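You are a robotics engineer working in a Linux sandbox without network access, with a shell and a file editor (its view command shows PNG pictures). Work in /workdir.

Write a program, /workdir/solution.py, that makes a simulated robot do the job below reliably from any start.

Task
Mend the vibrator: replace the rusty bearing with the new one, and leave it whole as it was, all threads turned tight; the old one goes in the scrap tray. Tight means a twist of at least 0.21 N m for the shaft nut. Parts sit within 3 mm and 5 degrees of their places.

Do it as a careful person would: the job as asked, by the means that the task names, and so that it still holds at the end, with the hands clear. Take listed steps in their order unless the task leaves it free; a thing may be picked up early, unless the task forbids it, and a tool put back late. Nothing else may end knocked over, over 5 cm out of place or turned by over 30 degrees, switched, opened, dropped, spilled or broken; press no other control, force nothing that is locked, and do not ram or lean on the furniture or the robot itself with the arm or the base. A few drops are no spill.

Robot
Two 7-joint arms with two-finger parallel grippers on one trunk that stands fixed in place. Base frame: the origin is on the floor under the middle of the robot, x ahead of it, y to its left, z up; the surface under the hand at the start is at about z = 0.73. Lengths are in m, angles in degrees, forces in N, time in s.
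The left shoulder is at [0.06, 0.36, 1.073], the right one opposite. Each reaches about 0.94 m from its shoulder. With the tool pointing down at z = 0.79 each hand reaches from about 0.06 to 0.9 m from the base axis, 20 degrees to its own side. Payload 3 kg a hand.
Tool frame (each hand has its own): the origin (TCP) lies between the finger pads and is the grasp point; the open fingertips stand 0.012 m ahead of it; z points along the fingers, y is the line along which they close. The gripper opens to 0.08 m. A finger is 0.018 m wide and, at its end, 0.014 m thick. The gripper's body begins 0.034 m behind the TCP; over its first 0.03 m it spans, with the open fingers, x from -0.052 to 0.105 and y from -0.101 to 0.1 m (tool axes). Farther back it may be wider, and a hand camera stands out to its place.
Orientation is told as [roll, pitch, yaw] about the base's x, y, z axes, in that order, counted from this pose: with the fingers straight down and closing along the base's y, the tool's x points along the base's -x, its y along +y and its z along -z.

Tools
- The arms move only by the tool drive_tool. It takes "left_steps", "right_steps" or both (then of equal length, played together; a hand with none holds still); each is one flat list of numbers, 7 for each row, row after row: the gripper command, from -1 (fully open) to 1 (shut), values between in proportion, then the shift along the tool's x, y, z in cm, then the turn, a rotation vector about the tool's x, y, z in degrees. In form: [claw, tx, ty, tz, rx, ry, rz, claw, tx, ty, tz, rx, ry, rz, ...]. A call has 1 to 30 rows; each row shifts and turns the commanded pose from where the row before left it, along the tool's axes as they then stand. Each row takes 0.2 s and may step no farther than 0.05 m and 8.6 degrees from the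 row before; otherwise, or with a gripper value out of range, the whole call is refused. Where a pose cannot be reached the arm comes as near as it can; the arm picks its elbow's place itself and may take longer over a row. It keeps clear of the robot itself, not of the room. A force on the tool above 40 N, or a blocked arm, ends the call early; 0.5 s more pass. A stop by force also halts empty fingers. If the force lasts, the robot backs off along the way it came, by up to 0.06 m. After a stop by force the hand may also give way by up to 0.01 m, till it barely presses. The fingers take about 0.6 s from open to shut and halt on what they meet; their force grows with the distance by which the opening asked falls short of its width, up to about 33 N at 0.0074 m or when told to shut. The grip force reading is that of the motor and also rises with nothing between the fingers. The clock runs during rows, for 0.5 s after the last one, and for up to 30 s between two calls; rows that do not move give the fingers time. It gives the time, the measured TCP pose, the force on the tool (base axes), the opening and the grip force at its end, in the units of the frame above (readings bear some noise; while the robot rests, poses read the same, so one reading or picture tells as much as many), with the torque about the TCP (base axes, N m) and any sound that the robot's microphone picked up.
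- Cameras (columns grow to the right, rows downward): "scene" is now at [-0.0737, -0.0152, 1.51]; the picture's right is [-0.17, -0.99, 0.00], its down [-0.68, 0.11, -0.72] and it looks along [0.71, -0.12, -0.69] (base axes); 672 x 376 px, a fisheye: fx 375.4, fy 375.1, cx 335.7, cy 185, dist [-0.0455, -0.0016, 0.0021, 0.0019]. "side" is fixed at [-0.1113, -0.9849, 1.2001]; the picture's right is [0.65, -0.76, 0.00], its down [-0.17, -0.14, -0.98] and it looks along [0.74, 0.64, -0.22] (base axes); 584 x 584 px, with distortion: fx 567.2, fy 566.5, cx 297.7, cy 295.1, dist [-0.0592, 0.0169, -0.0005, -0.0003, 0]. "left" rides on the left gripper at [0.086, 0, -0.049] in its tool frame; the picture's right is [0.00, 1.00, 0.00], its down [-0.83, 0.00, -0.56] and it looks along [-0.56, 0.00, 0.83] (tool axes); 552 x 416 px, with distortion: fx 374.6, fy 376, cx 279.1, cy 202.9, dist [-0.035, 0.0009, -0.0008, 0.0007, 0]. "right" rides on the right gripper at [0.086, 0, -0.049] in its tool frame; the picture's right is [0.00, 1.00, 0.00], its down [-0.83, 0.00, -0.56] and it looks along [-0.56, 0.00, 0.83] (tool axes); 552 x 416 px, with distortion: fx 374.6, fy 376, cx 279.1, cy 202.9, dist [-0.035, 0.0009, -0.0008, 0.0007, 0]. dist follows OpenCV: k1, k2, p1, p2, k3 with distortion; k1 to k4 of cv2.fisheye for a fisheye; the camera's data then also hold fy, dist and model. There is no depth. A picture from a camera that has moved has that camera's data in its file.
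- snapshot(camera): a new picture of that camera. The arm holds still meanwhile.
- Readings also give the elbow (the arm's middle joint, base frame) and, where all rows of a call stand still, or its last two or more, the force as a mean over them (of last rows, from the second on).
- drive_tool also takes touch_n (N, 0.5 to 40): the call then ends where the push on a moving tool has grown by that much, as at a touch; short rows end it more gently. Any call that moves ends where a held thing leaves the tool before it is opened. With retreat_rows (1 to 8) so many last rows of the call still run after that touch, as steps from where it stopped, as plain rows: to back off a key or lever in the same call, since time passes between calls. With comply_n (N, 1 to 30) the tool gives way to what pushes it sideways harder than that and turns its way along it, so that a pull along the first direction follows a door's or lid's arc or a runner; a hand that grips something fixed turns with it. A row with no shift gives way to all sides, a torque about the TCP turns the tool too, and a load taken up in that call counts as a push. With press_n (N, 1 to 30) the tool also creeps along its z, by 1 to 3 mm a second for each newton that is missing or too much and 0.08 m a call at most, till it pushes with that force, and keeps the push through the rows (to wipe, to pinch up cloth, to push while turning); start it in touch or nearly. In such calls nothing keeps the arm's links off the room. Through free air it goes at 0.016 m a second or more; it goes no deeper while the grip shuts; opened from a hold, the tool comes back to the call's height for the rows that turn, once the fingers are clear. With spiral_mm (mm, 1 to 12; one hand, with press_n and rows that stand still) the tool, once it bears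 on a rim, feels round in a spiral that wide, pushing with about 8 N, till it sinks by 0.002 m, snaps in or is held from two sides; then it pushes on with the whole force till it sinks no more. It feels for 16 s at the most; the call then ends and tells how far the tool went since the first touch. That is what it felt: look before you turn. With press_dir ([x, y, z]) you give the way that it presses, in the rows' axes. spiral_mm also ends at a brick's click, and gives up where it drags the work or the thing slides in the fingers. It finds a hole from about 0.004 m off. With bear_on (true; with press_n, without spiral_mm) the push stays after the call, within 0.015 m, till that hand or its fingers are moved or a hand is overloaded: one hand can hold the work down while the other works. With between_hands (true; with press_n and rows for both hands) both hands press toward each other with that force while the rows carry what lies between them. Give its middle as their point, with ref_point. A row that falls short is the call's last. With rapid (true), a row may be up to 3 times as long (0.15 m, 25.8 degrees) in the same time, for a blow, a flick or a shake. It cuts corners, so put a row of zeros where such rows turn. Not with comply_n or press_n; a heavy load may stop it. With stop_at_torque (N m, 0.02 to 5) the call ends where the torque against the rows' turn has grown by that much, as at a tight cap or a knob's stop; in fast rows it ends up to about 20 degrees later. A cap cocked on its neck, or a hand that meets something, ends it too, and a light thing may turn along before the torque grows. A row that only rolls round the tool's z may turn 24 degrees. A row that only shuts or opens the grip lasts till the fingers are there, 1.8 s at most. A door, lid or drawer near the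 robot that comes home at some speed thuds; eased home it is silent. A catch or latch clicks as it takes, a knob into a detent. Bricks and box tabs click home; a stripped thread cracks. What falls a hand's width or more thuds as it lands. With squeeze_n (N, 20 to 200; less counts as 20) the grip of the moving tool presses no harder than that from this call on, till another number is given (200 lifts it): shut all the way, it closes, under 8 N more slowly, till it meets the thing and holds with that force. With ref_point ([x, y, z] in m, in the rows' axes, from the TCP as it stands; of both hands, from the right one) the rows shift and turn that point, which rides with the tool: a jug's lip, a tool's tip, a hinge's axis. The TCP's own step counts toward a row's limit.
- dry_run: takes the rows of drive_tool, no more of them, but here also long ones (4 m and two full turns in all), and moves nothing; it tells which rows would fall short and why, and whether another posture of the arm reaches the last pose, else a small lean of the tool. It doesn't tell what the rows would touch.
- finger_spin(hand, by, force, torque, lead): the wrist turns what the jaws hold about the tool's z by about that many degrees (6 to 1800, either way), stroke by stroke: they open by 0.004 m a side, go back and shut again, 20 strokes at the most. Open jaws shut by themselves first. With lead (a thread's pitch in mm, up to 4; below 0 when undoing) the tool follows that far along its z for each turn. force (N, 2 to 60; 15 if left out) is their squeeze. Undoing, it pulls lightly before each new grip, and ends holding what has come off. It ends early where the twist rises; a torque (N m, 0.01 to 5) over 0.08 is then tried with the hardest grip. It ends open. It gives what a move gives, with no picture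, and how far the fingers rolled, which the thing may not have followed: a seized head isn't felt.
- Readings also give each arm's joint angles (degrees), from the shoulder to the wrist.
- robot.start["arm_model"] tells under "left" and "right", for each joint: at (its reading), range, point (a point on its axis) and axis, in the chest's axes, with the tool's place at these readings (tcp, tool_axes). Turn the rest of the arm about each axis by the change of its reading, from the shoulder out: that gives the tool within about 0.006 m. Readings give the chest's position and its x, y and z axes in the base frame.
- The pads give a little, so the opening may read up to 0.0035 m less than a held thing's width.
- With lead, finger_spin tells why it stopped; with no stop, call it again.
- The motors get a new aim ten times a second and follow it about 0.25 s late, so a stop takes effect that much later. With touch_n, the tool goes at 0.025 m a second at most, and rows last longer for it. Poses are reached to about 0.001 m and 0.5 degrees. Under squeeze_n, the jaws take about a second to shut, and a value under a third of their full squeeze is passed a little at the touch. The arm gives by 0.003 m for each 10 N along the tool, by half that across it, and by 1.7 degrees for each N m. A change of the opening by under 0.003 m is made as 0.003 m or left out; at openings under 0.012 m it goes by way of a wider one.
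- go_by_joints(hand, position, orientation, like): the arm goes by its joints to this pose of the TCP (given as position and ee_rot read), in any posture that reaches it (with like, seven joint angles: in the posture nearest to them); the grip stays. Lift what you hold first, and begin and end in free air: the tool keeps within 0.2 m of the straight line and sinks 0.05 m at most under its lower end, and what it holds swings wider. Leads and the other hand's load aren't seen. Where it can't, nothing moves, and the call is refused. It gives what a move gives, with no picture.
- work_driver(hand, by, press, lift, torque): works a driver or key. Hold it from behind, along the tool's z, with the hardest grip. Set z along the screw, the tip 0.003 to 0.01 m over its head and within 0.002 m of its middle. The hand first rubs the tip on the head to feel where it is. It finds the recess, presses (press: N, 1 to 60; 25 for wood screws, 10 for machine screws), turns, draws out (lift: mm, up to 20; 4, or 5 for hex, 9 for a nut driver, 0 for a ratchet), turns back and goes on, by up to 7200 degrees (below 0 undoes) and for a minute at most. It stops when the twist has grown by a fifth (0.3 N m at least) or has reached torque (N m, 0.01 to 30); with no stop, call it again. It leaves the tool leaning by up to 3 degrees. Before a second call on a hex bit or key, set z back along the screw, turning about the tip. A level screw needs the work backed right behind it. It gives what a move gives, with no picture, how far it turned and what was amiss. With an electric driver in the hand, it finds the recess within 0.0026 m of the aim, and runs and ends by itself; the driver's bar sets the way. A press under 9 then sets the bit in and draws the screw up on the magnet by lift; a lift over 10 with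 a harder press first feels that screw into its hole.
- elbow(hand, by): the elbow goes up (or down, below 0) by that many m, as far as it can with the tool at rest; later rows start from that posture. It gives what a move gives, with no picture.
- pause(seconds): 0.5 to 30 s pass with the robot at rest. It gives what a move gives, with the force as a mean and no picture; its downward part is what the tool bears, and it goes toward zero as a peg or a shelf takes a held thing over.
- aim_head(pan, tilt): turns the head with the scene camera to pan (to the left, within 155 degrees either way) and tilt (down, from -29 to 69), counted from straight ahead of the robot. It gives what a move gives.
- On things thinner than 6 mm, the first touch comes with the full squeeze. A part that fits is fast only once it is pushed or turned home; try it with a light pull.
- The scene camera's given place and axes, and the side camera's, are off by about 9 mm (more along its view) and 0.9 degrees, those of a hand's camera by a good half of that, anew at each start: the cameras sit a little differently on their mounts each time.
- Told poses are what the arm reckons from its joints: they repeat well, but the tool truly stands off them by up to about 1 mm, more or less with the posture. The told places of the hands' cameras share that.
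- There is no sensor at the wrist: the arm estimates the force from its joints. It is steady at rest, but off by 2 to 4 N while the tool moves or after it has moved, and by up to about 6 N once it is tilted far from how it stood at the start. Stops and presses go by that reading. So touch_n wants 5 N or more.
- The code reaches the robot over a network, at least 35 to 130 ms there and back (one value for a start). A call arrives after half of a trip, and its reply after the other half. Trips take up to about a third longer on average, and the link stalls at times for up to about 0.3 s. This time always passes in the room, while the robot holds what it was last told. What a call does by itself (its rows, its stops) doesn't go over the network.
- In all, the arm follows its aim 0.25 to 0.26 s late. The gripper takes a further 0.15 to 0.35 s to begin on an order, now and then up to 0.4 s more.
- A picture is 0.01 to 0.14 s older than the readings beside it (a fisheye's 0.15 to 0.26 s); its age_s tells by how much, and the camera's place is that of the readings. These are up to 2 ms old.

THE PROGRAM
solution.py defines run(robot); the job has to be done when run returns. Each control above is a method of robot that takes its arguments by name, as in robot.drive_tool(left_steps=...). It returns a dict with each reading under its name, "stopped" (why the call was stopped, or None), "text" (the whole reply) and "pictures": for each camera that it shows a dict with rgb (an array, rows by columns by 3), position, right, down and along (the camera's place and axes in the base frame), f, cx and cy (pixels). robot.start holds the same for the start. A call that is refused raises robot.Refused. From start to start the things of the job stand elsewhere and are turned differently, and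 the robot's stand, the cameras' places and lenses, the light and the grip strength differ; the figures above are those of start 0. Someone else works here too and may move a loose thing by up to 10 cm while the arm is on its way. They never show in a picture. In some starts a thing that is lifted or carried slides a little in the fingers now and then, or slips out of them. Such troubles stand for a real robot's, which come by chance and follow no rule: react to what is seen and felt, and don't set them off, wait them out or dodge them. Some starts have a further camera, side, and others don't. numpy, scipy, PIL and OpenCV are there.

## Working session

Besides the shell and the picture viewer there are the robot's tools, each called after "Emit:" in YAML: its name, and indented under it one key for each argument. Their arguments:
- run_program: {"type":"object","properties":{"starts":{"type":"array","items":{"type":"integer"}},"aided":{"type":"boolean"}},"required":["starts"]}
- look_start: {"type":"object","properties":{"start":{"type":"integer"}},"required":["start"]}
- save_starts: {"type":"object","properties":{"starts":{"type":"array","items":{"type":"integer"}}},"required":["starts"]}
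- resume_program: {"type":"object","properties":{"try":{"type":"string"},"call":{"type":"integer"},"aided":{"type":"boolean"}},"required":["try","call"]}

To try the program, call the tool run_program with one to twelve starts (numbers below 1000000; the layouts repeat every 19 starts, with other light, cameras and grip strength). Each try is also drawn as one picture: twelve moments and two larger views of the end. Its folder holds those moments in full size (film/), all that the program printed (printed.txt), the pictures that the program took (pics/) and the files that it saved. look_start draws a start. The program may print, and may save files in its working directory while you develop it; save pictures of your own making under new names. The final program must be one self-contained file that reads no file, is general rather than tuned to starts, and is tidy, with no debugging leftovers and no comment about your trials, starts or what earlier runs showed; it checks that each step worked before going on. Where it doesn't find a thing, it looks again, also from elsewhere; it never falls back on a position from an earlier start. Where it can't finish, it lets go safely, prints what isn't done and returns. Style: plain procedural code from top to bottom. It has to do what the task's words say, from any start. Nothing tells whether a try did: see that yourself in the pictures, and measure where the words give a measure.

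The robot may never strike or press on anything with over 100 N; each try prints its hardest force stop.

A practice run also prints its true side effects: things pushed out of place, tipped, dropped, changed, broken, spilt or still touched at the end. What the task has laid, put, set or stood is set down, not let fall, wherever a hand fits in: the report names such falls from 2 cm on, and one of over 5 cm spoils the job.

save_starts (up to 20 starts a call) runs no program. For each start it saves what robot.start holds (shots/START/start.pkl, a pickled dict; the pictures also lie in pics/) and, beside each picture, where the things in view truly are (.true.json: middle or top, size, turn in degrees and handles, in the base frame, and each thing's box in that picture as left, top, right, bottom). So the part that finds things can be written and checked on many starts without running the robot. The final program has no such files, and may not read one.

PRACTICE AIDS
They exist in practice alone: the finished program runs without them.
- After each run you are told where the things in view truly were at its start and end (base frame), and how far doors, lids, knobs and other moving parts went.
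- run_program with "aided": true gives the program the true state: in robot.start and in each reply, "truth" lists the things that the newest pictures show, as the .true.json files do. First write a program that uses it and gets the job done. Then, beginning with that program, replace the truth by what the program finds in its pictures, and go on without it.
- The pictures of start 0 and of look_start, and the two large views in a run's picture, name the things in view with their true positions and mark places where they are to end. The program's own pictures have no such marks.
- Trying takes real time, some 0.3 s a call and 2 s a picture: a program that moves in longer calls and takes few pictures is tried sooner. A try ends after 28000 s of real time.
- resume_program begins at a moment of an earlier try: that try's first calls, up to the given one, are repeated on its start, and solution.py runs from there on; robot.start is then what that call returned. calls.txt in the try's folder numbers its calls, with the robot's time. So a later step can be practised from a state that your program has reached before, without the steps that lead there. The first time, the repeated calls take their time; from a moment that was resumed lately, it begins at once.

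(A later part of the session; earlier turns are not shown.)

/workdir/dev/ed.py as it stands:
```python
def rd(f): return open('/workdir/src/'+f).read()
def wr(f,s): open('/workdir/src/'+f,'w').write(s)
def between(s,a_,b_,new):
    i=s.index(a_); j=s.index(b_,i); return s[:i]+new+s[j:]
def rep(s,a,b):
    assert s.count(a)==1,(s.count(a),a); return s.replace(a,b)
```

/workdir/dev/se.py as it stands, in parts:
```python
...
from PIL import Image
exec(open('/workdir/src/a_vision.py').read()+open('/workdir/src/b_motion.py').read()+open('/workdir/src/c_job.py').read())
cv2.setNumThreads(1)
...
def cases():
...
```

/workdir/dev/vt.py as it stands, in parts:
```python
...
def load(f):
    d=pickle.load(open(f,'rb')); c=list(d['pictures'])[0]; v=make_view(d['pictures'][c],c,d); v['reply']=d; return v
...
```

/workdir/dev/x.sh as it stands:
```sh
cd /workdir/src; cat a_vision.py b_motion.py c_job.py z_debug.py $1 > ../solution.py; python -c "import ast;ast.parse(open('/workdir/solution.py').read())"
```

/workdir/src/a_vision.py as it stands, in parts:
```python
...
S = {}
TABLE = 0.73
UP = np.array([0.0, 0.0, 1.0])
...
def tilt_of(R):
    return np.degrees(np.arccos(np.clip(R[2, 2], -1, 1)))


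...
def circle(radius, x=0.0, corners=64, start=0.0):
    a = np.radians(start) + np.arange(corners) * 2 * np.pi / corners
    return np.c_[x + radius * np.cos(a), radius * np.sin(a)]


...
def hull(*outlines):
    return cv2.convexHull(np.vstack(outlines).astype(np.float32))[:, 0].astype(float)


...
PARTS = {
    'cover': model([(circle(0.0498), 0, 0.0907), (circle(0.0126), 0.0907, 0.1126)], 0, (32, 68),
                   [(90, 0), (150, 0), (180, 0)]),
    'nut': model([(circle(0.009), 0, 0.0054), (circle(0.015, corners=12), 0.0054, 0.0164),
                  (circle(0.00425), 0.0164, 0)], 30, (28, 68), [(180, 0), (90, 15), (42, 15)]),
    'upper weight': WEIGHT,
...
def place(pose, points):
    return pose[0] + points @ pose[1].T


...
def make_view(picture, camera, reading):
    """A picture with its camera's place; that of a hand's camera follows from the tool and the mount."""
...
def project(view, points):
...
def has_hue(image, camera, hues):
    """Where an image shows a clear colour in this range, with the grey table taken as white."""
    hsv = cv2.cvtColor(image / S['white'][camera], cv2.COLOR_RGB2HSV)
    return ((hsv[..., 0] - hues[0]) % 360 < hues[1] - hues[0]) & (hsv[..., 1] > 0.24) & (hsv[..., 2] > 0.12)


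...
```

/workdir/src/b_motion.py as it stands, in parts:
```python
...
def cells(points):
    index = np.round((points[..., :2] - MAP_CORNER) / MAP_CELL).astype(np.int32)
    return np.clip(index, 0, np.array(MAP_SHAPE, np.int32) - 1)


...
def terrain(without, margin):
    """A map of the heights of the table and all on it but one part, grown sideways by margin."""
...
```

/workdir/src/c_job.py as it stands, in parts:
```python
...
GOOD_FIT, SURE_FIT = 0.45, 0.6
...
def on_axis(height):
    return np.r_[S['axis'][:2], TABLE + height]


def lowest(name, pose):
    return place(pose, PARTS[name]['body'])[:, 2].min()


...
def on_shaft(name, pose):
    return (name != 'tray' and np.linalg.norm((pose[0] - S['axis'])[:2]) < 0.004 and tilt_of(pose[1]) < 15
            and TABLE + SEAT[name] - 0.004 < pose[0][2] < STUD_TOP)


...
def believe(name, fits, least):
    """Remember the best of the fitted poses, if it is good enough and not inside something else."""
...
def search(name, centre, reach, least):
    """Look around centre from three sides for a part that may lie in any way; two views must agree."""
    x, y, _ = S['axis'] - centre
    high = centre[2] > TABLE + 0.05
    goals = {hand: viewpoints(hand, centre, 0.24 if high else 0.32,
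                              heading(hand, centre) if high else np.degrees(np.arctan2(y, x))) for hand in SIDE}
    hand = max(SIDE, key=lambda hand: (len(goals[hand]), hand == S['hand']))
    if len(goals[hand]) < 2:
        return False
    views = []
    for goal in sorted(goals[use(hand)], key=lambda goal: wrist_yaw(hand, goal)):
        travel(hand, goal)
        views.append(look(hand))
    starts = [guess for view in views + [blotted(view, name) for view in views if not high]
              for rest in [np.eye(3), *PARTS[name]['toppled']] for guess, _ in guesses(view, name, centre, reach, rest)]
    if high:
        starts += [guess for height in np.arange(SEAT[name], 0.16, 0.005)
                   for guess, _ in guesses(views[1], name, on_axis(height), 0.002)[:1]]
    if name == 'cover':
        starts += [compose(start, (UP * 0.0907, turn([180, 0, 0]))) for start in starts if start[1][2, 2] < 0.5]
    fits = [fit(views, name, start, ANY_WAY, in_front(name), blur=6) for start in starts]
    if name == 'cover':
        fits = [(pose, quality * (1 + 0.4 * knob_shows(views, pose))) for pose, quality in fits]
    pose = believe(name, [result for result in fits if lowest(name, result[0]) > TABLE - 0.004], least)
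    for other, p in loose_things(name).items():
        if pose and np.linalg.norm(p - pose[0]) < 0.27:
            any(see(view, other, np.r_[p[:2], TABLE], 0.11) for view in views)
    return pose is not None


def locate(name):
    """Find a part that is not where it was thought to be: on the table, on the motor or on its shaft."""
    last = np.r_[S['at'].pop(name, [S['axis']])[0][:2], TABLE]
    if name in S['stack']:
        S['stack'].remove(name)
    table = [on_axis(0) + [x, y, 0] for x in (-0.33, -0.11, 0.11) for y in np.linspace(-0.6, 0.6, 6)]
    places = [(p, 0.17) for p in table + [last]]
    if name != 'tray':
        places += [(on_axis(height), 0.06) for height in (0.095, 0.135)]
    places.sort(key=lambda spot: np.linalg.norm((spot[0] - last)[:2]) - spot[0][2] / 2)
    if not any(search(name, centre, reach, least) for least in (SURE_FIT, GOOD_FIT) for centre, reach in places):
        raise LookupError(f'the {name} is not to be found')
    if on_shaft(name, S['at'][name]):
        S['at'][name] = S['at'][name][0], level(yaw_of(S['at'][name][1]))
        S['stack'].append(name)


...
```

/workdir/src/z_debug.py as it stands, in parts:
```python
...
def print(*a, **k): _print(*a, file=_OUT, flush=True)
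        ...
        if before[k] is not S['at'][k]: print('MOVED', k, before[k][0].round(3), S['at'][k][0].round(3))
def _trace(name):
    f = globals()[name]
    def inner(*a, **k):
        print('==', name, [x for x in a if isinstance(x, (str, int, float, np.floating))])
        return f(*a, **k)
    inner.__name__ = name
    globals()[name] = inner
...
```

View /workdir/dev/m.png

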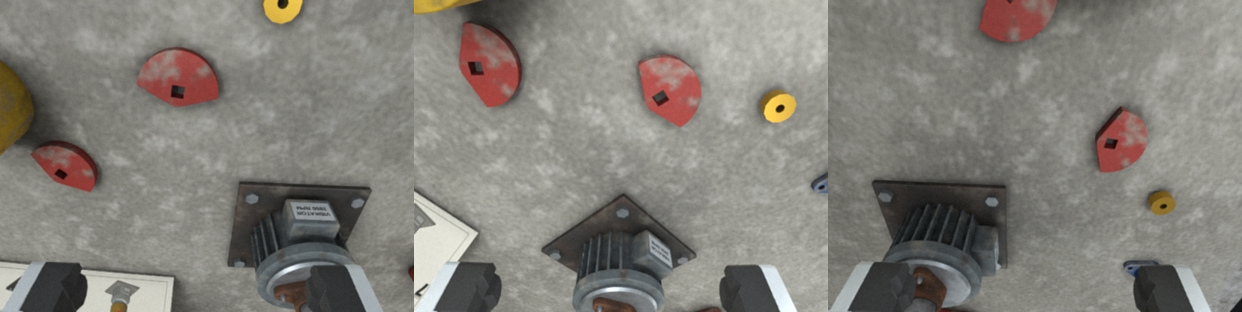

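```bash
cd /workdir; python - <<'E'
exec(open('/workdir/dev/ed.py').read())
s=rd('c_job.py')
s=rep(s,"    pose = believe(name, [result for result in fits if lowest(name, result[0]) > TABLE - 0.004], least)\n",
"""    sunk = [max(TABLE - 0.003 - lowest(name, pose), 0) for pose, _ in fits]
    pose = believe(name, [(pose, quality - 40 * depth) for (pose, quality), depth in zip(fits, sunk)], least)
""")
s=rep(s,"    places = [(p, 0.17) for p in table + [last]]\n","    places = [(p, 0.17, SURE_FIT - 0.07 * (name == 'spacer')) for p in table + [last]]\n")
s=rep(s,"[(on_axis(height), 0.06) for height","[(on_axis(height), 0.06, SURE_FIT) for height")
s=rep(s,"    if not any(search(name, centre, reach, least) for least in (SURE_FIT, GOOD_FIT) for centre, reach in places):\n",
"    if not any(search(name, *spot) for spot in places + [(centre, reach, GOOD_FIT) for centre, reach, _ in places]):\n")
wr('c_job.py',s)
z=rd('z_debug.py')
z=rep(z,"def _trace(name):","""_put_on = put_on
def put_on(name):
    _put_on(name); print('HOME', name, ((S['at'][name][0] - S['home'][name][0]) * 1000).round(1))
def _trace(name):""")
wr('z_debug.py',z)
E
cat dev/drop2.py; cat dev/s2.py
```

```text
import random, sys as _sys
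_follow, _persist = follow, persist
_D = {'left': 0, 'p': 0.55, 'only': None, 'high': 0.5}
def follow(hand, poses, **options):
    caller = _sys._getframe(1).f_code.co_name
    if caller == 'travel' and S['held'] and len(poses) > 8 and _D['left'] > 0 and random.random() < _D['p'] and (not _D['only'] or list(S['held'])[0] in _D['only']):
        _D['left'] -= 1
        rows = rows_along(hand, poses)[:-1]
        ks = list(range(1, len(rows) - 1)); hi = [k for k in ks if poses[k + 1][0][2] > min(p[0][2] for p in poses) + 0.05]
        k = random.choice(hi if hi and random.random() < _D['high'] else ks)
        name = list(S['held'])[0]
        rows = rows[:k] + [[claw_for(open_width(name))] + r[1:] for r in rows[k:k + 3]]
        drive(hand, rows); jaws(hand, 0)
        p = compose(poses[min(k + 1, len(poses) - 1)], S['held'][name][1])[0]
        print('DROP', name, f"r={np.linalg.norm((p - S['axis'])[:2]):.3f} h={p[2] - TABLE:.3f}", p.round(3))
        raise RuntimeError('induced')
    return _follow(hand, poses, **options)
def persist(step, name):
    _D['left'] = 2
    out = _persist(step, name); print('DONE', step.__name__, name); return out
_run0 = _run
def _run(robot):
    random.seed(int(abs(robot.start['right_position'][0]) * 1e4) + 1)
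    _run0(robot)
_D['only'] = ['cover', 'old bearing', 'new bearing']
import sys,glob,re
for pat in sys.argv[1:]:
  for d in sorted(glob.glob(f'/workdir/runs/{pat}*'),key=lambda s:(s.split('_')[0],int(s.split('start')[1].split('_')[0]))):
    try: T=open(d+'/trace.txt').read().split('\n')
    except: continue
    last=''; out=[]; w=[]
    for l in T:
        if l.startswith('#'): last=l
        if 'left the tool' in l and l.startswith('Trouble'): w.append('slip:'+l[17:].split(':')[0]+last.split()[0])
        elif re.match(r'Trouble|Giving|The hands|The weights|Traceback|\w+Error|MOVED',l): out.append('   '+l[:130]+' @'+last[:60])
        elif l.startswith('WEIGHT'): w.append(l[7:])
        elif l.startswith('The vib'): w.append('MENDED')
        elif l.startswith('END'): w.append(l.split()[1]+'s')
    print(d.split('/')[-1],*w); [print(o) for o in out[:9]]
```

```bash
cd /workdir; (cat dev/drop2.py; echo "_D.update(only=['spacer'], p=0.85, high=0.5)") > dev/drop3.py; sh dev/x.sh /workdir/dev/drop3.py
```

```text
(no output)
```

Emit:
run_program:
  starts: [3016,3027,2015,301,302,303,304,305]
  aided: true

```text
start 3016: the program ran to its end; ended at 575 s after 264 calls; force stops 0; side effects: vb collar on the floor; picture: runs/050_start3016/film.png
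truly, at the start (base frame, m): new bearing middle [0.626, 0.087, 0.74], turned -18.0 degrees; weight cover middle [0.73, -0.15, 0.867], turned -90.0 degrees; scrap tray top [0.78, 0.068, 0.734], turned -89.0 degrees
truly, at the end (base frame, m): new bearing middle [0.73, -0.149, 0.827], turned -90.0 degrees; spacer collar middle [0.311, -0.829, 0.013], turned 86.0 degrees; half-moon weight middle [0.589, -0.32, 0.736], turned -90.0 degrees; half-moon weight middle [0.468, -0.319, 0.736], turned -90.0 degrees; shaft nut middle [0.42, -0.219, 0.738], turned -82.0 degrees; weight cover middle [0.561, -0.519, 0.786], turned -90.0 degrees; rusty bearing middle [0.777, 0.062, 0.744], turned -47.0 degrees; scrap tray top [0.78, 0.068, 0.734], turned -89.0 degrees

start 3027: the program ran to its end; ended at 1302 s after 523 calls; force stops 0; side effects: none; picture: runs/050_start3027/film.png
truly, at the start (base frame, m): new bearing middle [0.553, 0.088, 0.74], turned -109.0 degrees; weight cover middle [0.68, -0.1, 0.867], turned -90.0 degrees; scrap tray top [0.917, 0.103, 0.734], turned -51.0 degrees
truly, at the end (base frame, m): new bearing middle [0.681, -0.1, 0.827], turned -90.0 degrees; spacer collar middle [0.681, -0.1, 0.843], turned -124.0 degrees; half-moon weight middle [0.669, -0.099, 0.855], turned -93.0 degrees; half-moon weight middle [0.669, -0.099, 0.867], turned -93.0 degrees; shaft nut middle [0.68, -0.1, 0.881], turned 139.0 degrees; weight cover middle [0.68, -0.1, 0.867], turned -93.0 degrees; rusty bearing middle [0.899, 0.123, 0.744], turned -94.0 degrees; scrap tray top [0.917, 0.103, 0.734], turned -51.0 degrees

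start 2015: the program ran to its end; ended at 1124 s after 451 calls; force stops 0; side effects: none; picture: runs/050_start2015/film.png
truly, at the start (base frame, m): new bearing middle [0.78, 0.12, 0.74], turned 162.0 degrees; weight cover middle [0.73, 0.0, 0.867], turned -90.0 degrees; scrap tray top [0.753, 0.285, 0.734], turned -86.0 degrees
truly, at the end (base frame, m): new bearing middle [0.73, 0.0, 0.827], turned 90.0 degrees; weight cover middle [0.73, 0.0, 0.867], turned -90.0 degrees; rusty bearing middle [0.749, 0.278, 0.744], turned -36.0 degrees; scrap tray top [0.753, 0.285, 0.734], turned -86.0 degrees

start 301: the program ran to its end; ended at 589 s after 261 calls; force stops 0; side effects: none; picture: runs/050_start301/film.png
truly, at the start (base frame, m): new bearing middle [0.463, 0.017, 0.74], turned -23.0 degrees; weight cover middle [0.68, -0.1, 0.867], turned -90.0 degrees; scrap tray top [0.801, 0.123, 0.734], turned 85.0 degrees
truly, at the end (base frame, m): new bearing middle [0.681, -0.1, 0.827], turned -90.0 degrees; spacer collar middle [0.283, 0.222, 0.743], turned -40.0 degrees; half-moon weight middle [0.65, -0.321, 0.736], turned -90.0 degrees; half-moon weight middle [0.369, -0.121, 0.736], turned -90.0 degrees; shaft nut middle [0.44, -0.22, 0.738], turned -173.0 degrees; weight cover middle [0.502, -0.46, 0.786], turned -90.0 degrees; rusty bearing middle [0.808, 0.13, 0.744], turned -148.0 degrees; scrap tray top [0.801, 0.123, 0.734], turned 85.0 degrees

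start 302: the program ran to its end; ended at 1176 s after 476 calls; force stops 0; side effects: none; picture: runs/050_start302/film.png
truly, at the start (base frame, m): new bearing middle [0.549, 0.228, 0.74], turned 84.0 degrees; weight cover middle [0.68, 0.1, 0.867], turned -90.0 degrees; scrap tray top [0.94, 0.226, 0.734], turned -87.0 degrees; leaflet middle [0.879, -0.207, 0.863], turned -74.0 degrees
truly, at the end (base frame, m): new bearing middle [0.68, 0.101, 0.827], turned 90.0 degrees; weight cover middle [0.68, 0.1, 0.867], turned -90.0 degrees; rusty bearing middle [0.916, 0.231, 0.744], turned 100.0 degrees; scrap tray top [0.94, 0.226, 0.734], turned -87.0 degrees

start 303: the program ran to its end; ended at 1322 s after 440 calls; force stops 0; side effects: none; picture: runs/050_start303/film.png
truly, at the start (base frame, m): new bearing middle [0.55, 0.001, 0.74], turned 73.0 degrees; weight cover middle [0.68, -0.05, 0.867], turned -90.0 degrees; scrap tray top [0.753, 0.133, 0.734], turned -23.0 degrees
truly, at the end (base frame, m): new bearing middle [0.68, -0.049, 0.827], turned 89.0 degrees; spacer collar middle [0.464, 0.353, 0.743], turned -94.0 degrees; half-moon weight middle [0.349, -0.101, 0.736], turned -90.0 degrees; half-moon weight middle [0.649, -0.26, 0.736], turned -90.0 degrees; shaft nut middle [0.44, -0.187, 0.738], turned 163.0 degrees; weight cover middle [0.501, -0.4, 0.786], turned -90.0 degrees; rusty bearing middle [0.746, 0.13, 0.744], turned -74.0 degrees; scrap tray top [0.753, 0.133, 0.734], turned -23.0 degrees

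start 304: the program ran to its end; ended at 1389 s after 359 calls; force stops 1, the hardest at 40 N; side effects: none; picture: runs/050_start304/film.png
truly, at the start (base frame, m): new bearing middle [0.436, -0.072, 0.74], turned -19.0 degrees; weight cover middle [0.73, -0.15, 0.867], turned -90.0 degrees; scrap tray top [0.778, 0.143, 0.734], turned -102.0 degrees
truly, at the end (base frame, m): new bearing middle [0.415, -0.206, 0.74], turned -16.0 degrees; half-moon weight middle [0.669, -0.359, 0.736], turned -90.0 degrees; half-moon weight middle [0.489, -0.318, 0.736], turned -97.0 degrees; shaft nut middle [0.492, -0.256, 0.738], turned -91.0 degrees; weight cover middle [0.542, -0.52, 0.786], turned -90.0 degrees; rusty bearing middle [0.73, -0.15, 0.827], turned -90.0 degrees; scrap tray top [0.778, 0.143, 0.734], turned -102.0 degrees

start 305: the program ran to its end; ended at 39 s after 19 calls; force stops 0; side effects: none; picture: runs/050_start305/film.png
truly, at the start (base frame, m): new bearing middle [0.78, 0.12, 0.74], turned 162.0 degrees; weight cover middle [0.73, 0.0, 0.867], turned -90.0 degrees; scrap tray top [0.753, 0.285, 0.734], turned -86.0 degrees
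truly, at the end (base frame, m): new bearing middle [0.78, 0.12, 0.74], turned 162.0 degrees; weight cover middle [0.73, 0.0, 0.867], turned -90.0 degrees; scrap tray top [0.753, 0.285, 0.734], turned -86.0 degrees
```

```bash
cd /workdir; tail -12 runs/050_start305/trace.txt | cut -c1-230; for s in 3016 301 303 304; do echo "--- $s"; grep -E "^(DROP|Trouble|Giving|Traceback|\w+Error|== (drag|tip))" runs/050_start$s/trace.txt | cut -c1-150; done
```

```text
#12 [23] follow<follow<move<use r n=13  p [0.5904, -0.1981, 0.8295] e [0.0, 0.2, -172.6] F [-2.9, 0.2, 0.8] Mz 0.05 o 0.0799 g 0.1 
#13 [23] look<use<survey<run PIC right
#14 [26] follow<follow<move<use r n=13  p [0.5338, -0.1617, 0.8139] e [-0.2, 42.1, 137.0] F [-0.6, -0.9, 0.6] Mz 0.16 o 0.0799 g 0.1 
#15 [26] look<use<survey<run PIC right
#16 [28] follow<follow<move<use r n=5  p [0.5213, -0.1499, 0.9328] e [-0.2, 42.1, 137.0] F [0.9, -0.4, 0.9] Mz 0.02 o 0.0799 g 0.1 
#17 [28] look<use<survey<run PIC right
      mount right 0.04 [ 4.8 -5.  -4.5] [-0.33  0.34 -0.43]
Giving up: the hand camera does not show the cover. Not done: take off (cover), take off (nut), take off (upper weight), take off (lower weight), take off (spacer), take off (old bearing), scrap (old bearing), put on (new bearing)
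== make_safe []
#18 [32] follow<follow<move<feel r n=13 {'touch_n': 20} p [0.5214, -0.1499, 0.9931] e [-0.2, 42.1, 137.0] F [-1.2, -1.2, 0.7] Mz -0.12 o 0.0799 g 0.2 
#19 [39] follow<follow<travel<park r n=30  p [0.4192, -0.5599, 1.1131] e [0.0, -0.2, -28.9] F [-1.3, -0.2, 0.0] Mz 0.05 o 0.0799 g 0.0 
END 38.9 calls 19 pics 7 cpu 2
--- 3016
DROP spacer r=0.150 h=0.018 [ 0.601 -0.072  0.748]
Trouble with the spacer: induced.
DROP spacer r=0.019 h=0.171 [ 0.712 -0.142  0.901]
Trouble with the spacer: induced.
== drag_clear ['spacer']
Giving up: no hand can get at the spacer. Not done: put on (spacer), put on (lower weight), put on (upper weight), true up (upper weight), put on (nut
--- 301
DROP spacer r=0.132 h=0.018 [0.603 0.006 0.748]
Trouble with the spacer: induced.
DROP spacer r=0.056 h=0.132 [ 0.647 -0.055  0.862]
Trouble with the spacer: induced.
== drag_clear ['spacer']
Giving up: no hand can get at the spacer. Not done: put on (spacer), put on (lower weight), put on (upper weight), true up (upper weight), put on (nut
--- 303
Trouble with the nut: stopped in row 7 (right hand): the held thing left the tool.
Trouble with the nut: stopped in row 8 (right hand): the held thing left the tool.
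DROP spacer r=0.113 h=0.078 [ 0.573 -0.085  0.808]
Trouble with the spacer: induced.
DROP spacer r=0.173 h=0.018 [ 0.508 -0.072  0.748]
Trouble with the spacer: induced.
Trouble with the old bearing: stopped in row 4 (left hand): the held thing left the tool.
Trouble with the spacer: stopped in row 8 (right hand): the held thing left the tool.
DROP spacer r=0.038 h=0.171 [ 0.649 -0.027  0.901]
Trouble with the spacer: induced.
== drag_clear ['spacer']
Giving up: no hand can get at the spacer. Not done: put on (spacer), put on (lower weight), put on (upper weight), true up (upper weight), put on (nut
--- 304
DROP spacer r=0.056 h=0.132 [ 0.697 -0.105  0.862]
Trouble with the spacer: induced.
== drag_clear ['spacer']
Trouble with the spacer: the fingers missed the spacer.
Trouble with the spacer: the fingers missed the spacer.
== drag_clear ['spacer']
Trouble with the spacer: the spacer is no longer where it was.
== drag_clear ['spacer']
== drag_clear ['spacer']
== drag_clear ['spacer']
== drag_clear ['spacer']
Trouble with the spacer: stopped in row 3 (right hand): the force on the tool passed its limit at 40 N (the readings are from after the stop).
Trouble with the spacer: the spacer is no longer where it was.
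Trouble with the spacer: the spacer is no longer where it was.
Trouble with the spacer: the spacer is no longer where it was.
Giving up: the spacer gives too much trouble. Not done: take off (spacer), take off (old bearing), scrap (old bearing), put on (new bearing), put on (
```

```bash
cd /workdir; head -12 runs/050_start305/trace.txt | cut -c1-200; python - <<'E'
import pickle, numpy as np, cv2, glob
from PIL import Image
st=pickle.load(open('/workdir/runs/050_start305/state.pkl','rb')); print({k:v[0].round(3) for k,v in st['at'].items()}, st['white'])
sc=Image.open(sorted(glob.glob('/workdir/runs/050_start305/pics/*_scene.png'))[1]).convert('RGB')
m=np.zeros((300,450,3),np.uint8); m[st['leaflet']>0]=255; m[st['bare']]=(0,120,0)
for k,v in st['at'].items(): cv2.circle(m,(int((v[0][1]+0.9)/.004),int((v[0][0]-0.1)/.004)),5,(255,0,0),-1)
im=Image.new('RGB',(1122,376)); im.paste(sc,(0,0)); im.paste(Image.fromarray(m[::-1,::-1]),(672,0)); im.save('/workdir/dev/m.png')
E
for s in 303; do grep -E "find spacer|T spacer" runs/050_start$s/trace.txt | tail -22 | cut -c1-175; done
```

```text
#1 [4] follow<follow<travel<park r n=18  p [0.4191, -0.5603, 1.1131] e [0.0, 0.0, -28.9] F [-1.7, -1.3, -0.6] Mz 0.05 o 0.0799 g 0.1 
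#2 [8] follow<follow<travel<park l n=13  p [0.42, 0.56, 1.114] e [-0.1, 0.2, 29.0] F [-1.5, -1.7, 0.2] Mz 0.1 o 0.0799 g 0.1 
#3 [9] survey<run<_run<run aim_head {'pan': 0, 'tilt': 47} 
#4 [10] survey<run<_run<run pause {'seconds': 0.5} 
#5 [10] look<survey<run<_run PIC scene
        T new bearing [0.78, 0.12, 0.74] 162.0 0
        T weight cover [0.73, 0.0, 0.867] -90.0 0
        T scrap tray [0.753, 0.285, 0.734] -86.0 None
#6 [14] follow<follow<travel<use r n=15  p [0.4966, -0.2246, 0.9293] e [0.0, -0.1, 17.0] F [-1.6, -0.8, -0.1] Mz -0.05 o 0.0799 g 0.0 
#7 [14] look<use<survey<run PIC right
#8 [16] follow<follow<move<use r n=5  p [0.566, -0.2, 0.821] e [-0.1, 0.3, -2.7] F [-2.1, 0.9, 0.0] Mz -0.05 o 0.0799 g 0.1 
#9 [16] look<use<survey<run PIC right
{'cover': array([0.775, 0.014, 0.81 ]), 'tray': array([0.801, 0.306, 0.73 ]), 'new bearing': array([0.831, 0.135, 0.73 ])} {'scene': array([114.898926, 112.75    , 104.39844 ], dtype=float32), 'right': array([149., 143., 136.], dtype=float32)}
      find spacer [571.7, -106.1, 730.3] yaw -0.3 tilt 0.0 q 0.66 [] 
      find spacer [511.3, -74.7, 729.6] yaw 135.2 tilt 0.6 q 0.72 | [556.3, -0.2, 744.1] yaw 167.7 tilt 43.7 q 0.62 [0.62, 0.62, 0.6, 0.59] 
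      find spacer [510.8, -74.4, 730.2] yaw 135.4 tilt 0.0 q 0.76 [0.41] 
        T spacer collar [0.42, -0.001, 0.755] -115.0 179
        T spacer collar [0.42, -0.001, 0.736] -115.0 180
      find spacer [420.3, -0.8, 730.0] yaw 135.2 tilt 0.0 q 0.76 [] 
      find spacer [420.5, 0.2, 730.0] yaw -0.0 tilt 0.0 q 0.89 [0.53] 
      find spacer [419.4, -1.4, 729.9] yaw -0.1 tilt 0.0 q 0.77 [] 
      find spacer [496.7, 25.1, 729.6] yaw -28.3 tilt 0.5 q 0.74 | [491.1, 24.0, 729.0] yaw 18.2 tilt 21.4 q 0.37 [np.float64(0.37), 0.29, 0.25, np.float64(0.25)] 
      find spacer [496.5, 25.0, 729.3] yaw -28.2 tilt 0.0 q 0.75 [] 
        T spacer collar [0.464, 0.353, 0.743] -94.0 90
      find spacer [681.4, -50.6, 834.0] yaw -0.3 tilt 28.0 q 0.54 | [679.8, -48.4, 843.5] yaw -2.2 tilt 26.8 q 0.49 [0.49, 0.31, 0.29, 0.27] NONE
      find spacer [683.7, -47.1, 831.0] yaw -0.5 tilt 17.8 q 0.59 | [685.5, -49.3, 829.4] yaw -156.0 tilt 42.1 q 0.54 [0.54, 0.47, 0.45, 0.41] NONE
      find spacer [608.1, 13.1, 736.5] yaw -34.2 tilt 36.1 q 0.30 | [608.7, 12.9, 732.4] yaw -0.7 tilt 27.9 q 0.27 [np.float64(0.27), 0.27, 0.26, 0.25] NONE
      find spacer [682.2, -87.3, 743.4] yaw 118.9 tilt 85.6 q 0.53 | [440.2, -186.3, 735.2] yaw -36.1 tilt 4.9 q 0.52 [0.52, 0.48, 0.45, 0.37] NONE
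      find spacer [880.9, -298.2, 742.6] yaw -137.6 tilt 89.3 q 0.27 | [871.4, -306.1, 743.2] yaw 36.3 tilt 92.7 q 0.26 [0.26, 0.24, np.float64(0.23), 0.22] NONE
      find spacer [612.7, -63.2, 744.3] yaw 17.9 tilt 50.8 q 0.52 | [676.2, -22.2, 751.9] yaw 57.0 tilt 86.0 q 0.49 [0.49, np.float64(0.47), 0.47, 0.4] NONE
      find spacer [747.0, 127.6, 742.6] yaw 75.9 tilt 10.0 q 0.54 | [752.5, 132.8, 741.3] yaw -154.9 tilt 23.7 q 0.53 [0.53, 0.45, 0.45, 0.44] NONE
      find spacer [441.7, -186.8, 733.8] yaw -1.3 tilt 2.6 q 0.49 | [444.5, -187.3, 736.2] yaw 134.1 tilt 41.8 q 0.46 [np.float64(0.46), 0.39, 0.37, 0.24] NONE
      find spacer [342.7, -55.3, 739.5] yaw -77.0 tilt 63.2 q 0.38 | [346.9, -64.6, 745.9] yaw 132.7 tilt 117.2 q 0.35 [0.35, 0.32, 0.28, np.float64(0.27)] NONE
      find spacer [661.7, -261.7, 730.1] yaw 1.0 tilt 5.7 q 0.30 | [660.6, -266.1, 732.5] yaw 26.8 tilt 22.0 q 0.30 [0.3, 0.27, 0.26, 0.25] NONE
      find spacer [878.8, -447.4, 739.3] yaw 5.7 tilt 46.9 q 0.55 | [888.3, -389.9, 733.9] yaw -14.1 tilt 45.5 q 0.49 [np.float64(0.49), 0.44, 0.41, 0.33] 
```

View /workdir/dev/m.png

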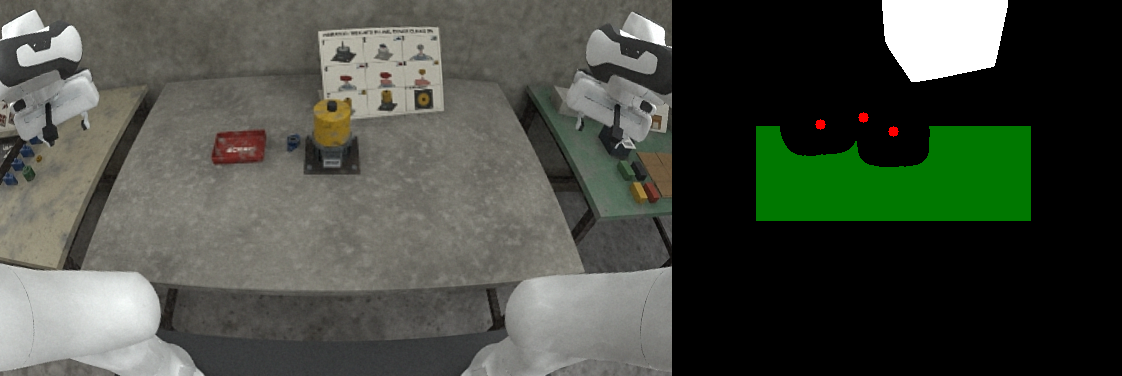

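```bash
cd /workdir; grep -E "find spacer|T spacer|^== drag|^Trouble" runs/050_start304/trace.txt | awk '/induced/{f=1} f' | sed 's/np.float64//g' | cut -c1-128 | head -24; python - <<'E'
import pickle,glob,os
from PIL import Image, ImageDraw
d='/workdir/runs/050_start304'
L=pickle.load(open(d+'/log.pkl','rb')); P=sorted(glob.glob(d+'/pics/*.png'),key=lambda p:int(os.path.basename(p).split('_')[0]))[-len(L):]
i=[k for k,e in enumerate(L) if 'search' in e['who'][:2] and e['n']>140 and 'spacer' not in e['stack']][0]
im=Image.new('RGB',(1242,312))
for k in range(3): im.paste(Image.open(P[i+k]).resize((414,312)),(k*414,0))
im.save('/workdir/dev/m.png')
E
```

```text
Trouble with the spacer: induced.
      find spacer [660.3, -159.9, 742.7] yaw 16.5 tilt 51.3 q 0.42 | [673.8, -161.0, 736.7] yaw 0.2 tilt 29.8 q 0.34 [0.34, 0.32
        T spacer collar [0.78, 0.238, 0.745] -85.0 130
      find spacer [726.6, -149.8, 834.4] yaw -1.3 tilt 13.9 q 0.53 | [729.4, -150.7, 845.1] yaw 0.6 tilt 32.8 q 0.43 [0.43, 0.43
      find spacer [733.2, -149.6, 830.7] yaw -146.4 tilt 16.3 q 0.58 | [737.0, -154.0, 829.7] yaw 140.8 tilt 30.6 q 0.55 [0.55, 
      find spacer [667.6, -166.4, 744.9] yaw 9.4 tilt 44.6 q 0.55 | [678.7, -164.4, 734.6] yaw -0.2 tilt 19.7 q 0.48 [0.48, 0.47
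      find spacer [757.3, 101.4, 737.6] yaw 58.5 tilt 37.9 q 0.37 | [764.9, 111.7, 737.6] yaw 4.0 tilt 41.2 q 0.36 [0.36, (0.29)
      find spacer [676.3, -124.4, 736.6] yaw -4.3 tilt 31.0 q 0.51 | [673.1, -132.3, 733.5] yaw -18.5 tilt 27.2 q 0.45 [0.45, 0.
      find spacer [737.7, -205.0, 743.5] yaw 102.0 tilt 40.6 q 0.18 | [925.8, -193.4, 740.4] yaw -7.5 tilt 69.8 q 0.18 [0.18, 0.
      find spacer [439.3, -71.4, 744.2] yaw -174.8 tilt 29.4 q 0.67 | [445.2, -69.5, 741.9] yaw -153.7 tilt 55.6 q 0.63 [0.63, 0
      find spacer [433.1, -71.8, 735.9] yaw 0.7 tilt 0.0 q 0.50 [0.33] TAKEN [439.1, -72.7, 739.3] yaw -0.6 tilt 0.0
== drag_clear ['spacer']
      find spacer [433.0, -122.2, 742.0] yaw 145.1 tilt 19.2 q 0.65 | [425.8, -114.7, 740.9] yaw -38.0 tilt 28.1 q 0.64 [0.64, 0
      find spacer [430.9, -117.7, 739.5] yaw 0.2 tilt 0.0 q 0.47 [] 
Trouble with the spacer: the fingers missed the spacer.
      find spacer [434.2, -118.5, 738.7] yaw 77.6 tilt 10.1 q 0.66 | [429.3, -111.5, 741.4] yaw -99.2 tilt 29.8 q 0.63 [0.63, 0.
      find spacer [441.2, -118.8, 741.0] yaw -162.7 tilt 55.7 q 0.65 | [440.9, -121.1, 738.4] yaw 1.8 tilt 36.0 q 0.65 [0.65, 0.
      find spacer [441.6, -217.2, 740.1] yaw 0.3 tilt 0.0 q 0.48 [0.45, 0.37] 
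      find spacer [438.7, -223.5, 738.9] yaw 0.6 tilt 0.0 q 0.49 [0.45] 
Trouble with the spacer: the fingers missed the spacer.
      find spacer [426.4, -106.1, 738.9] yaw -86.8 tilt 59.5 q 0.67 | [424.7, -112.4, 739.0] yaw -3.7 tilt 38.5 q 0.66 [0.66, 0.
== drag_clear ['spacer']
      find spacer [425.2, -186.1, 737.8] yaw -0.3 tilt 30.8 q 0.65 | [422.2, -185.7, 736.7] yaw 44.8 tilt 17.7 q 0.64 [0.64, 0.6
      find spacer [417.7, -180.9, 724.8] yaw 1.1 tilt 0.0 q 0.49 [0.43, 0.43] NONE
```

View /workdir/dev/m.png

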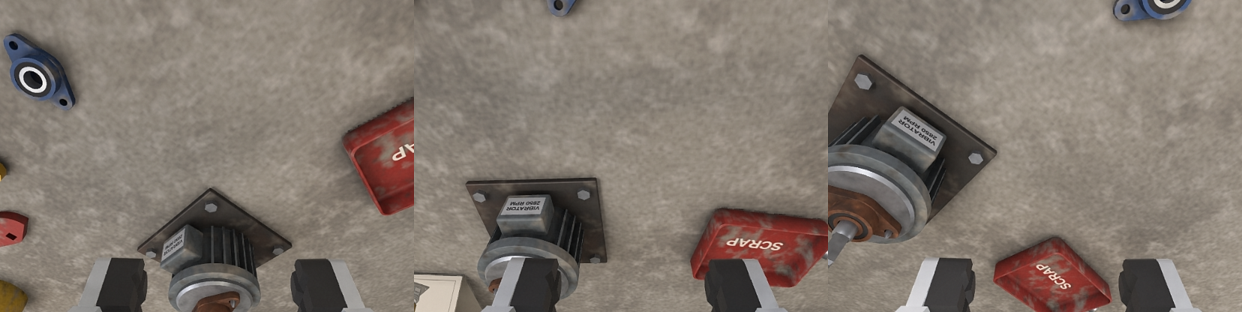

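```bash
cd /workdir; cat > dev/sp.py <<'E'
import sys; sys.argv=['x']; __name__='m'
exec(open('/workdir/dev/se.py').read())
out=[]
def feats(views,name,pose):
    F=[]
    for v in views:
        shape=np.zeros(v['free'].shape,np.uint8); cv2.fillConvexPoly(shape,hull(project(v,place(pose,PARTS[name]['points']))).round().astype(np.int32),1)
        ring=(cv2.dilate(shape,np.ones((15,15)))>cv2.dilate(shape,np.ones((5,5))))&(v['free']>0); inside=(cv2.erode(shape,np.ones((3,3)))>0)&(v['free']>0)
        if ring.sum()<20 or inside.sum()<20: continue
        hue=has_hue(v['image'],v['camera'],(0,360)); val=(v['image']/S['white'][v['camera']]).max(2)
        table=~hue&(val>0.5)&(val<1.4)
        F.append([table[ring].mean(),hue[inside].mean(),(val[inside]<0.35).mean(),hue[ring].mean()])
    return np.mean(F,0) if F else np.zeros(4)
cache={}
for d,grp in cases():
    e=grp[-1]; name=e['finds'][0][0]
    if name!='spacer' or len(grp)>3: continue
    if d not in cache:
        L=pickle.load(open(d+'/log.pkl','rb'))
        cache={d:(pickle.load(open(d+'/state.pkl','rb')),[(g['n'],t['centre'],t.get('tilt')) for g in L for t in g['now'].get('truth') or [] if t['name']=='spacer collar'])}
    st,TT=cache[d]
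    S.clear(); S.update(st); S.update(mount=dict(e['mount']),white=dict(e['white']),at=dict(e['at']),stack=list(e['stack']),axis=e['axis'],now=e['now'])
    views=[make_view(dict(g['picture'],rgb=np.array(Image.open(g['file']).convert('RGB'))),g['camera'],g['now']) for g in grp]
    tr=[t for t in TT if t[0]>=grp[0]['n']][:1] or TT[-1:]
    room=terrain(name,0); far=[]
    for pose,q in sorted(e['finds'][0][1],key=lambda r:-r[1]):
        if '050' not in d: q-=40*max(TABLE-0.003-lowest(name,pose),0)
        mid=place(pose,UP*0.006); core=place(pose,PARTS[name]['core'])
        if q<0.42 or not(on_shaft(name,pose) or np.mean(core[:,2]<room[tuple(cells(core).T)]-0.003)<0.35): continue
        err=np.linalg.norm(mid-tr[0][1]); good=err<0.005
        if any(np.linalg.norm(mid-m)<0.012 and g==good for m,g in far) or (not good and err<0.02): continue
        far.append((mid,good)); out.append(dict(run=os.path.basename(d),n=e['n'],true=good,q=q,p=mid,tilt=tilt_of(pose[1]),low=lowest(name,pose),shaft=on_shaft(name,pose),f=feats(views,name,pose)))
pickle.dump(out,open('/workdir/dev/sp.pkl','wb'))
E
OMP_NUM_THREADS=1 python dev/sp.py; python - <<'E'
import pickle, numpy as np
O=pickle.load(open('/workdir/dev/sp.pkl','rb'))
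def line(o): return f"{o['run'][:3]}_{o['run'][9:]}#{o['n']} q{o['q']:.2f} z{o['p'][2]:.3f} t{o['tilt']:.0f} low{(o['low']-.73)*1000:.0f} {'S' if o['shaft'] else ''} {o['f'].round(2)}"
T=sorted([o for o in O if o['true']],key=lambda o:o['q']-0.3*(1-o['f'][0])); F=sorted([o for o in O if not o['true']],key=lambda o:-(o['q']-0.3*(1-o['f'][0])))
print(len(T),len(F),'feats: table ring, hue inside, dark inside, hue ring')
print('TRUE'); [print(line(o)) for o in T[:12]]; print('max hue',max(o['f'][1] for o in T),'max dark',max(o['f'][2] for o in T))
print('FALSE'); [print(line(o)) for o in F[:22]]
E
```

```text
14 10 feats: table ring, hue inside, dark inside, hue ring
TRUE
036_223#202 q0.64 z0.736 t1 low-0  [1.   0.   0.01 0.  ]
023_8#212 q0.68 z0.735 t1 low-1  [1.   0.   0.03 0.  ]
037_230#223 q0.74 z0.736 t0 low-0  [1.   0.   0.02 0.  ]
022_8#161 q0.80 z0.734 t0 low-2  [0.83 0.   0.07 0.16]
022_14#268 q0.78 z0.736 t0 low-0  [0.9 0.  0.  0.1]
024_126#240 q0.81 z0.735 t1 low-1  [0.88 0.   0.04 0.  ]
022_12#306 q0.77 z0.735 t0 low-1  [0.99 0.   0.04 0.  ]
037_235#236 q0.79 z0.736 t1 low-0  [1. 0. 0. 0.]
024_119#233 q0.79 z0.735 t0 low-1  [1.   0.   0.07 0.  ]
037_228#220 q0.80 z0.736 t0 low-0  [1.   0.01 0.06 0.  ]
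027_134#247 q0.81 z0.735 t0 low-1  [1.   0.   0.06 0.  ]
024_120#218 q0.81 z0.736 t0 low-0  [1. 0. 0. 0.]
max hue 0.006600660066006601 max dark 0.09090911192112504
FALSE
036_223#202 q0.54 z0.749 t30 low7  [0.54 0.24 0.06 0.45]
031_188#335 q0.52 z0.841 t16 low102  [0.5  0.08 0.09 0.47]
031_188#436 q0.51 z0.841 t10 low102 S [0.49 0.05 0.06 0.49]
031_188#408 q0.51 z0.841 t16 low101  [0.48 0.06 0.08 0.5 ]
031_188#419 q0.50 z0.841 t10 low103 S [0.49 0.08 0.09 0.48]
031_188#365 q0.49 z0.843 t13 low104 S [0.49 0.09 0.09 0.47]
031_188#454 q0.49 z0.840 t15 low101  [0.48 0.06 0.08 0.5 ]
031_188#346 q0.49 z0.840 t14 low101 S [0.48 0.07 0.1  0.51]
031_188#379 q0.48 z0.841 t14 low101 S [0.48 0.07 0.07 0.5 ]
031_188#397 q0.47 z0.840 t14 low101 S [0.48 0.07 0.08 0.5 ]
```

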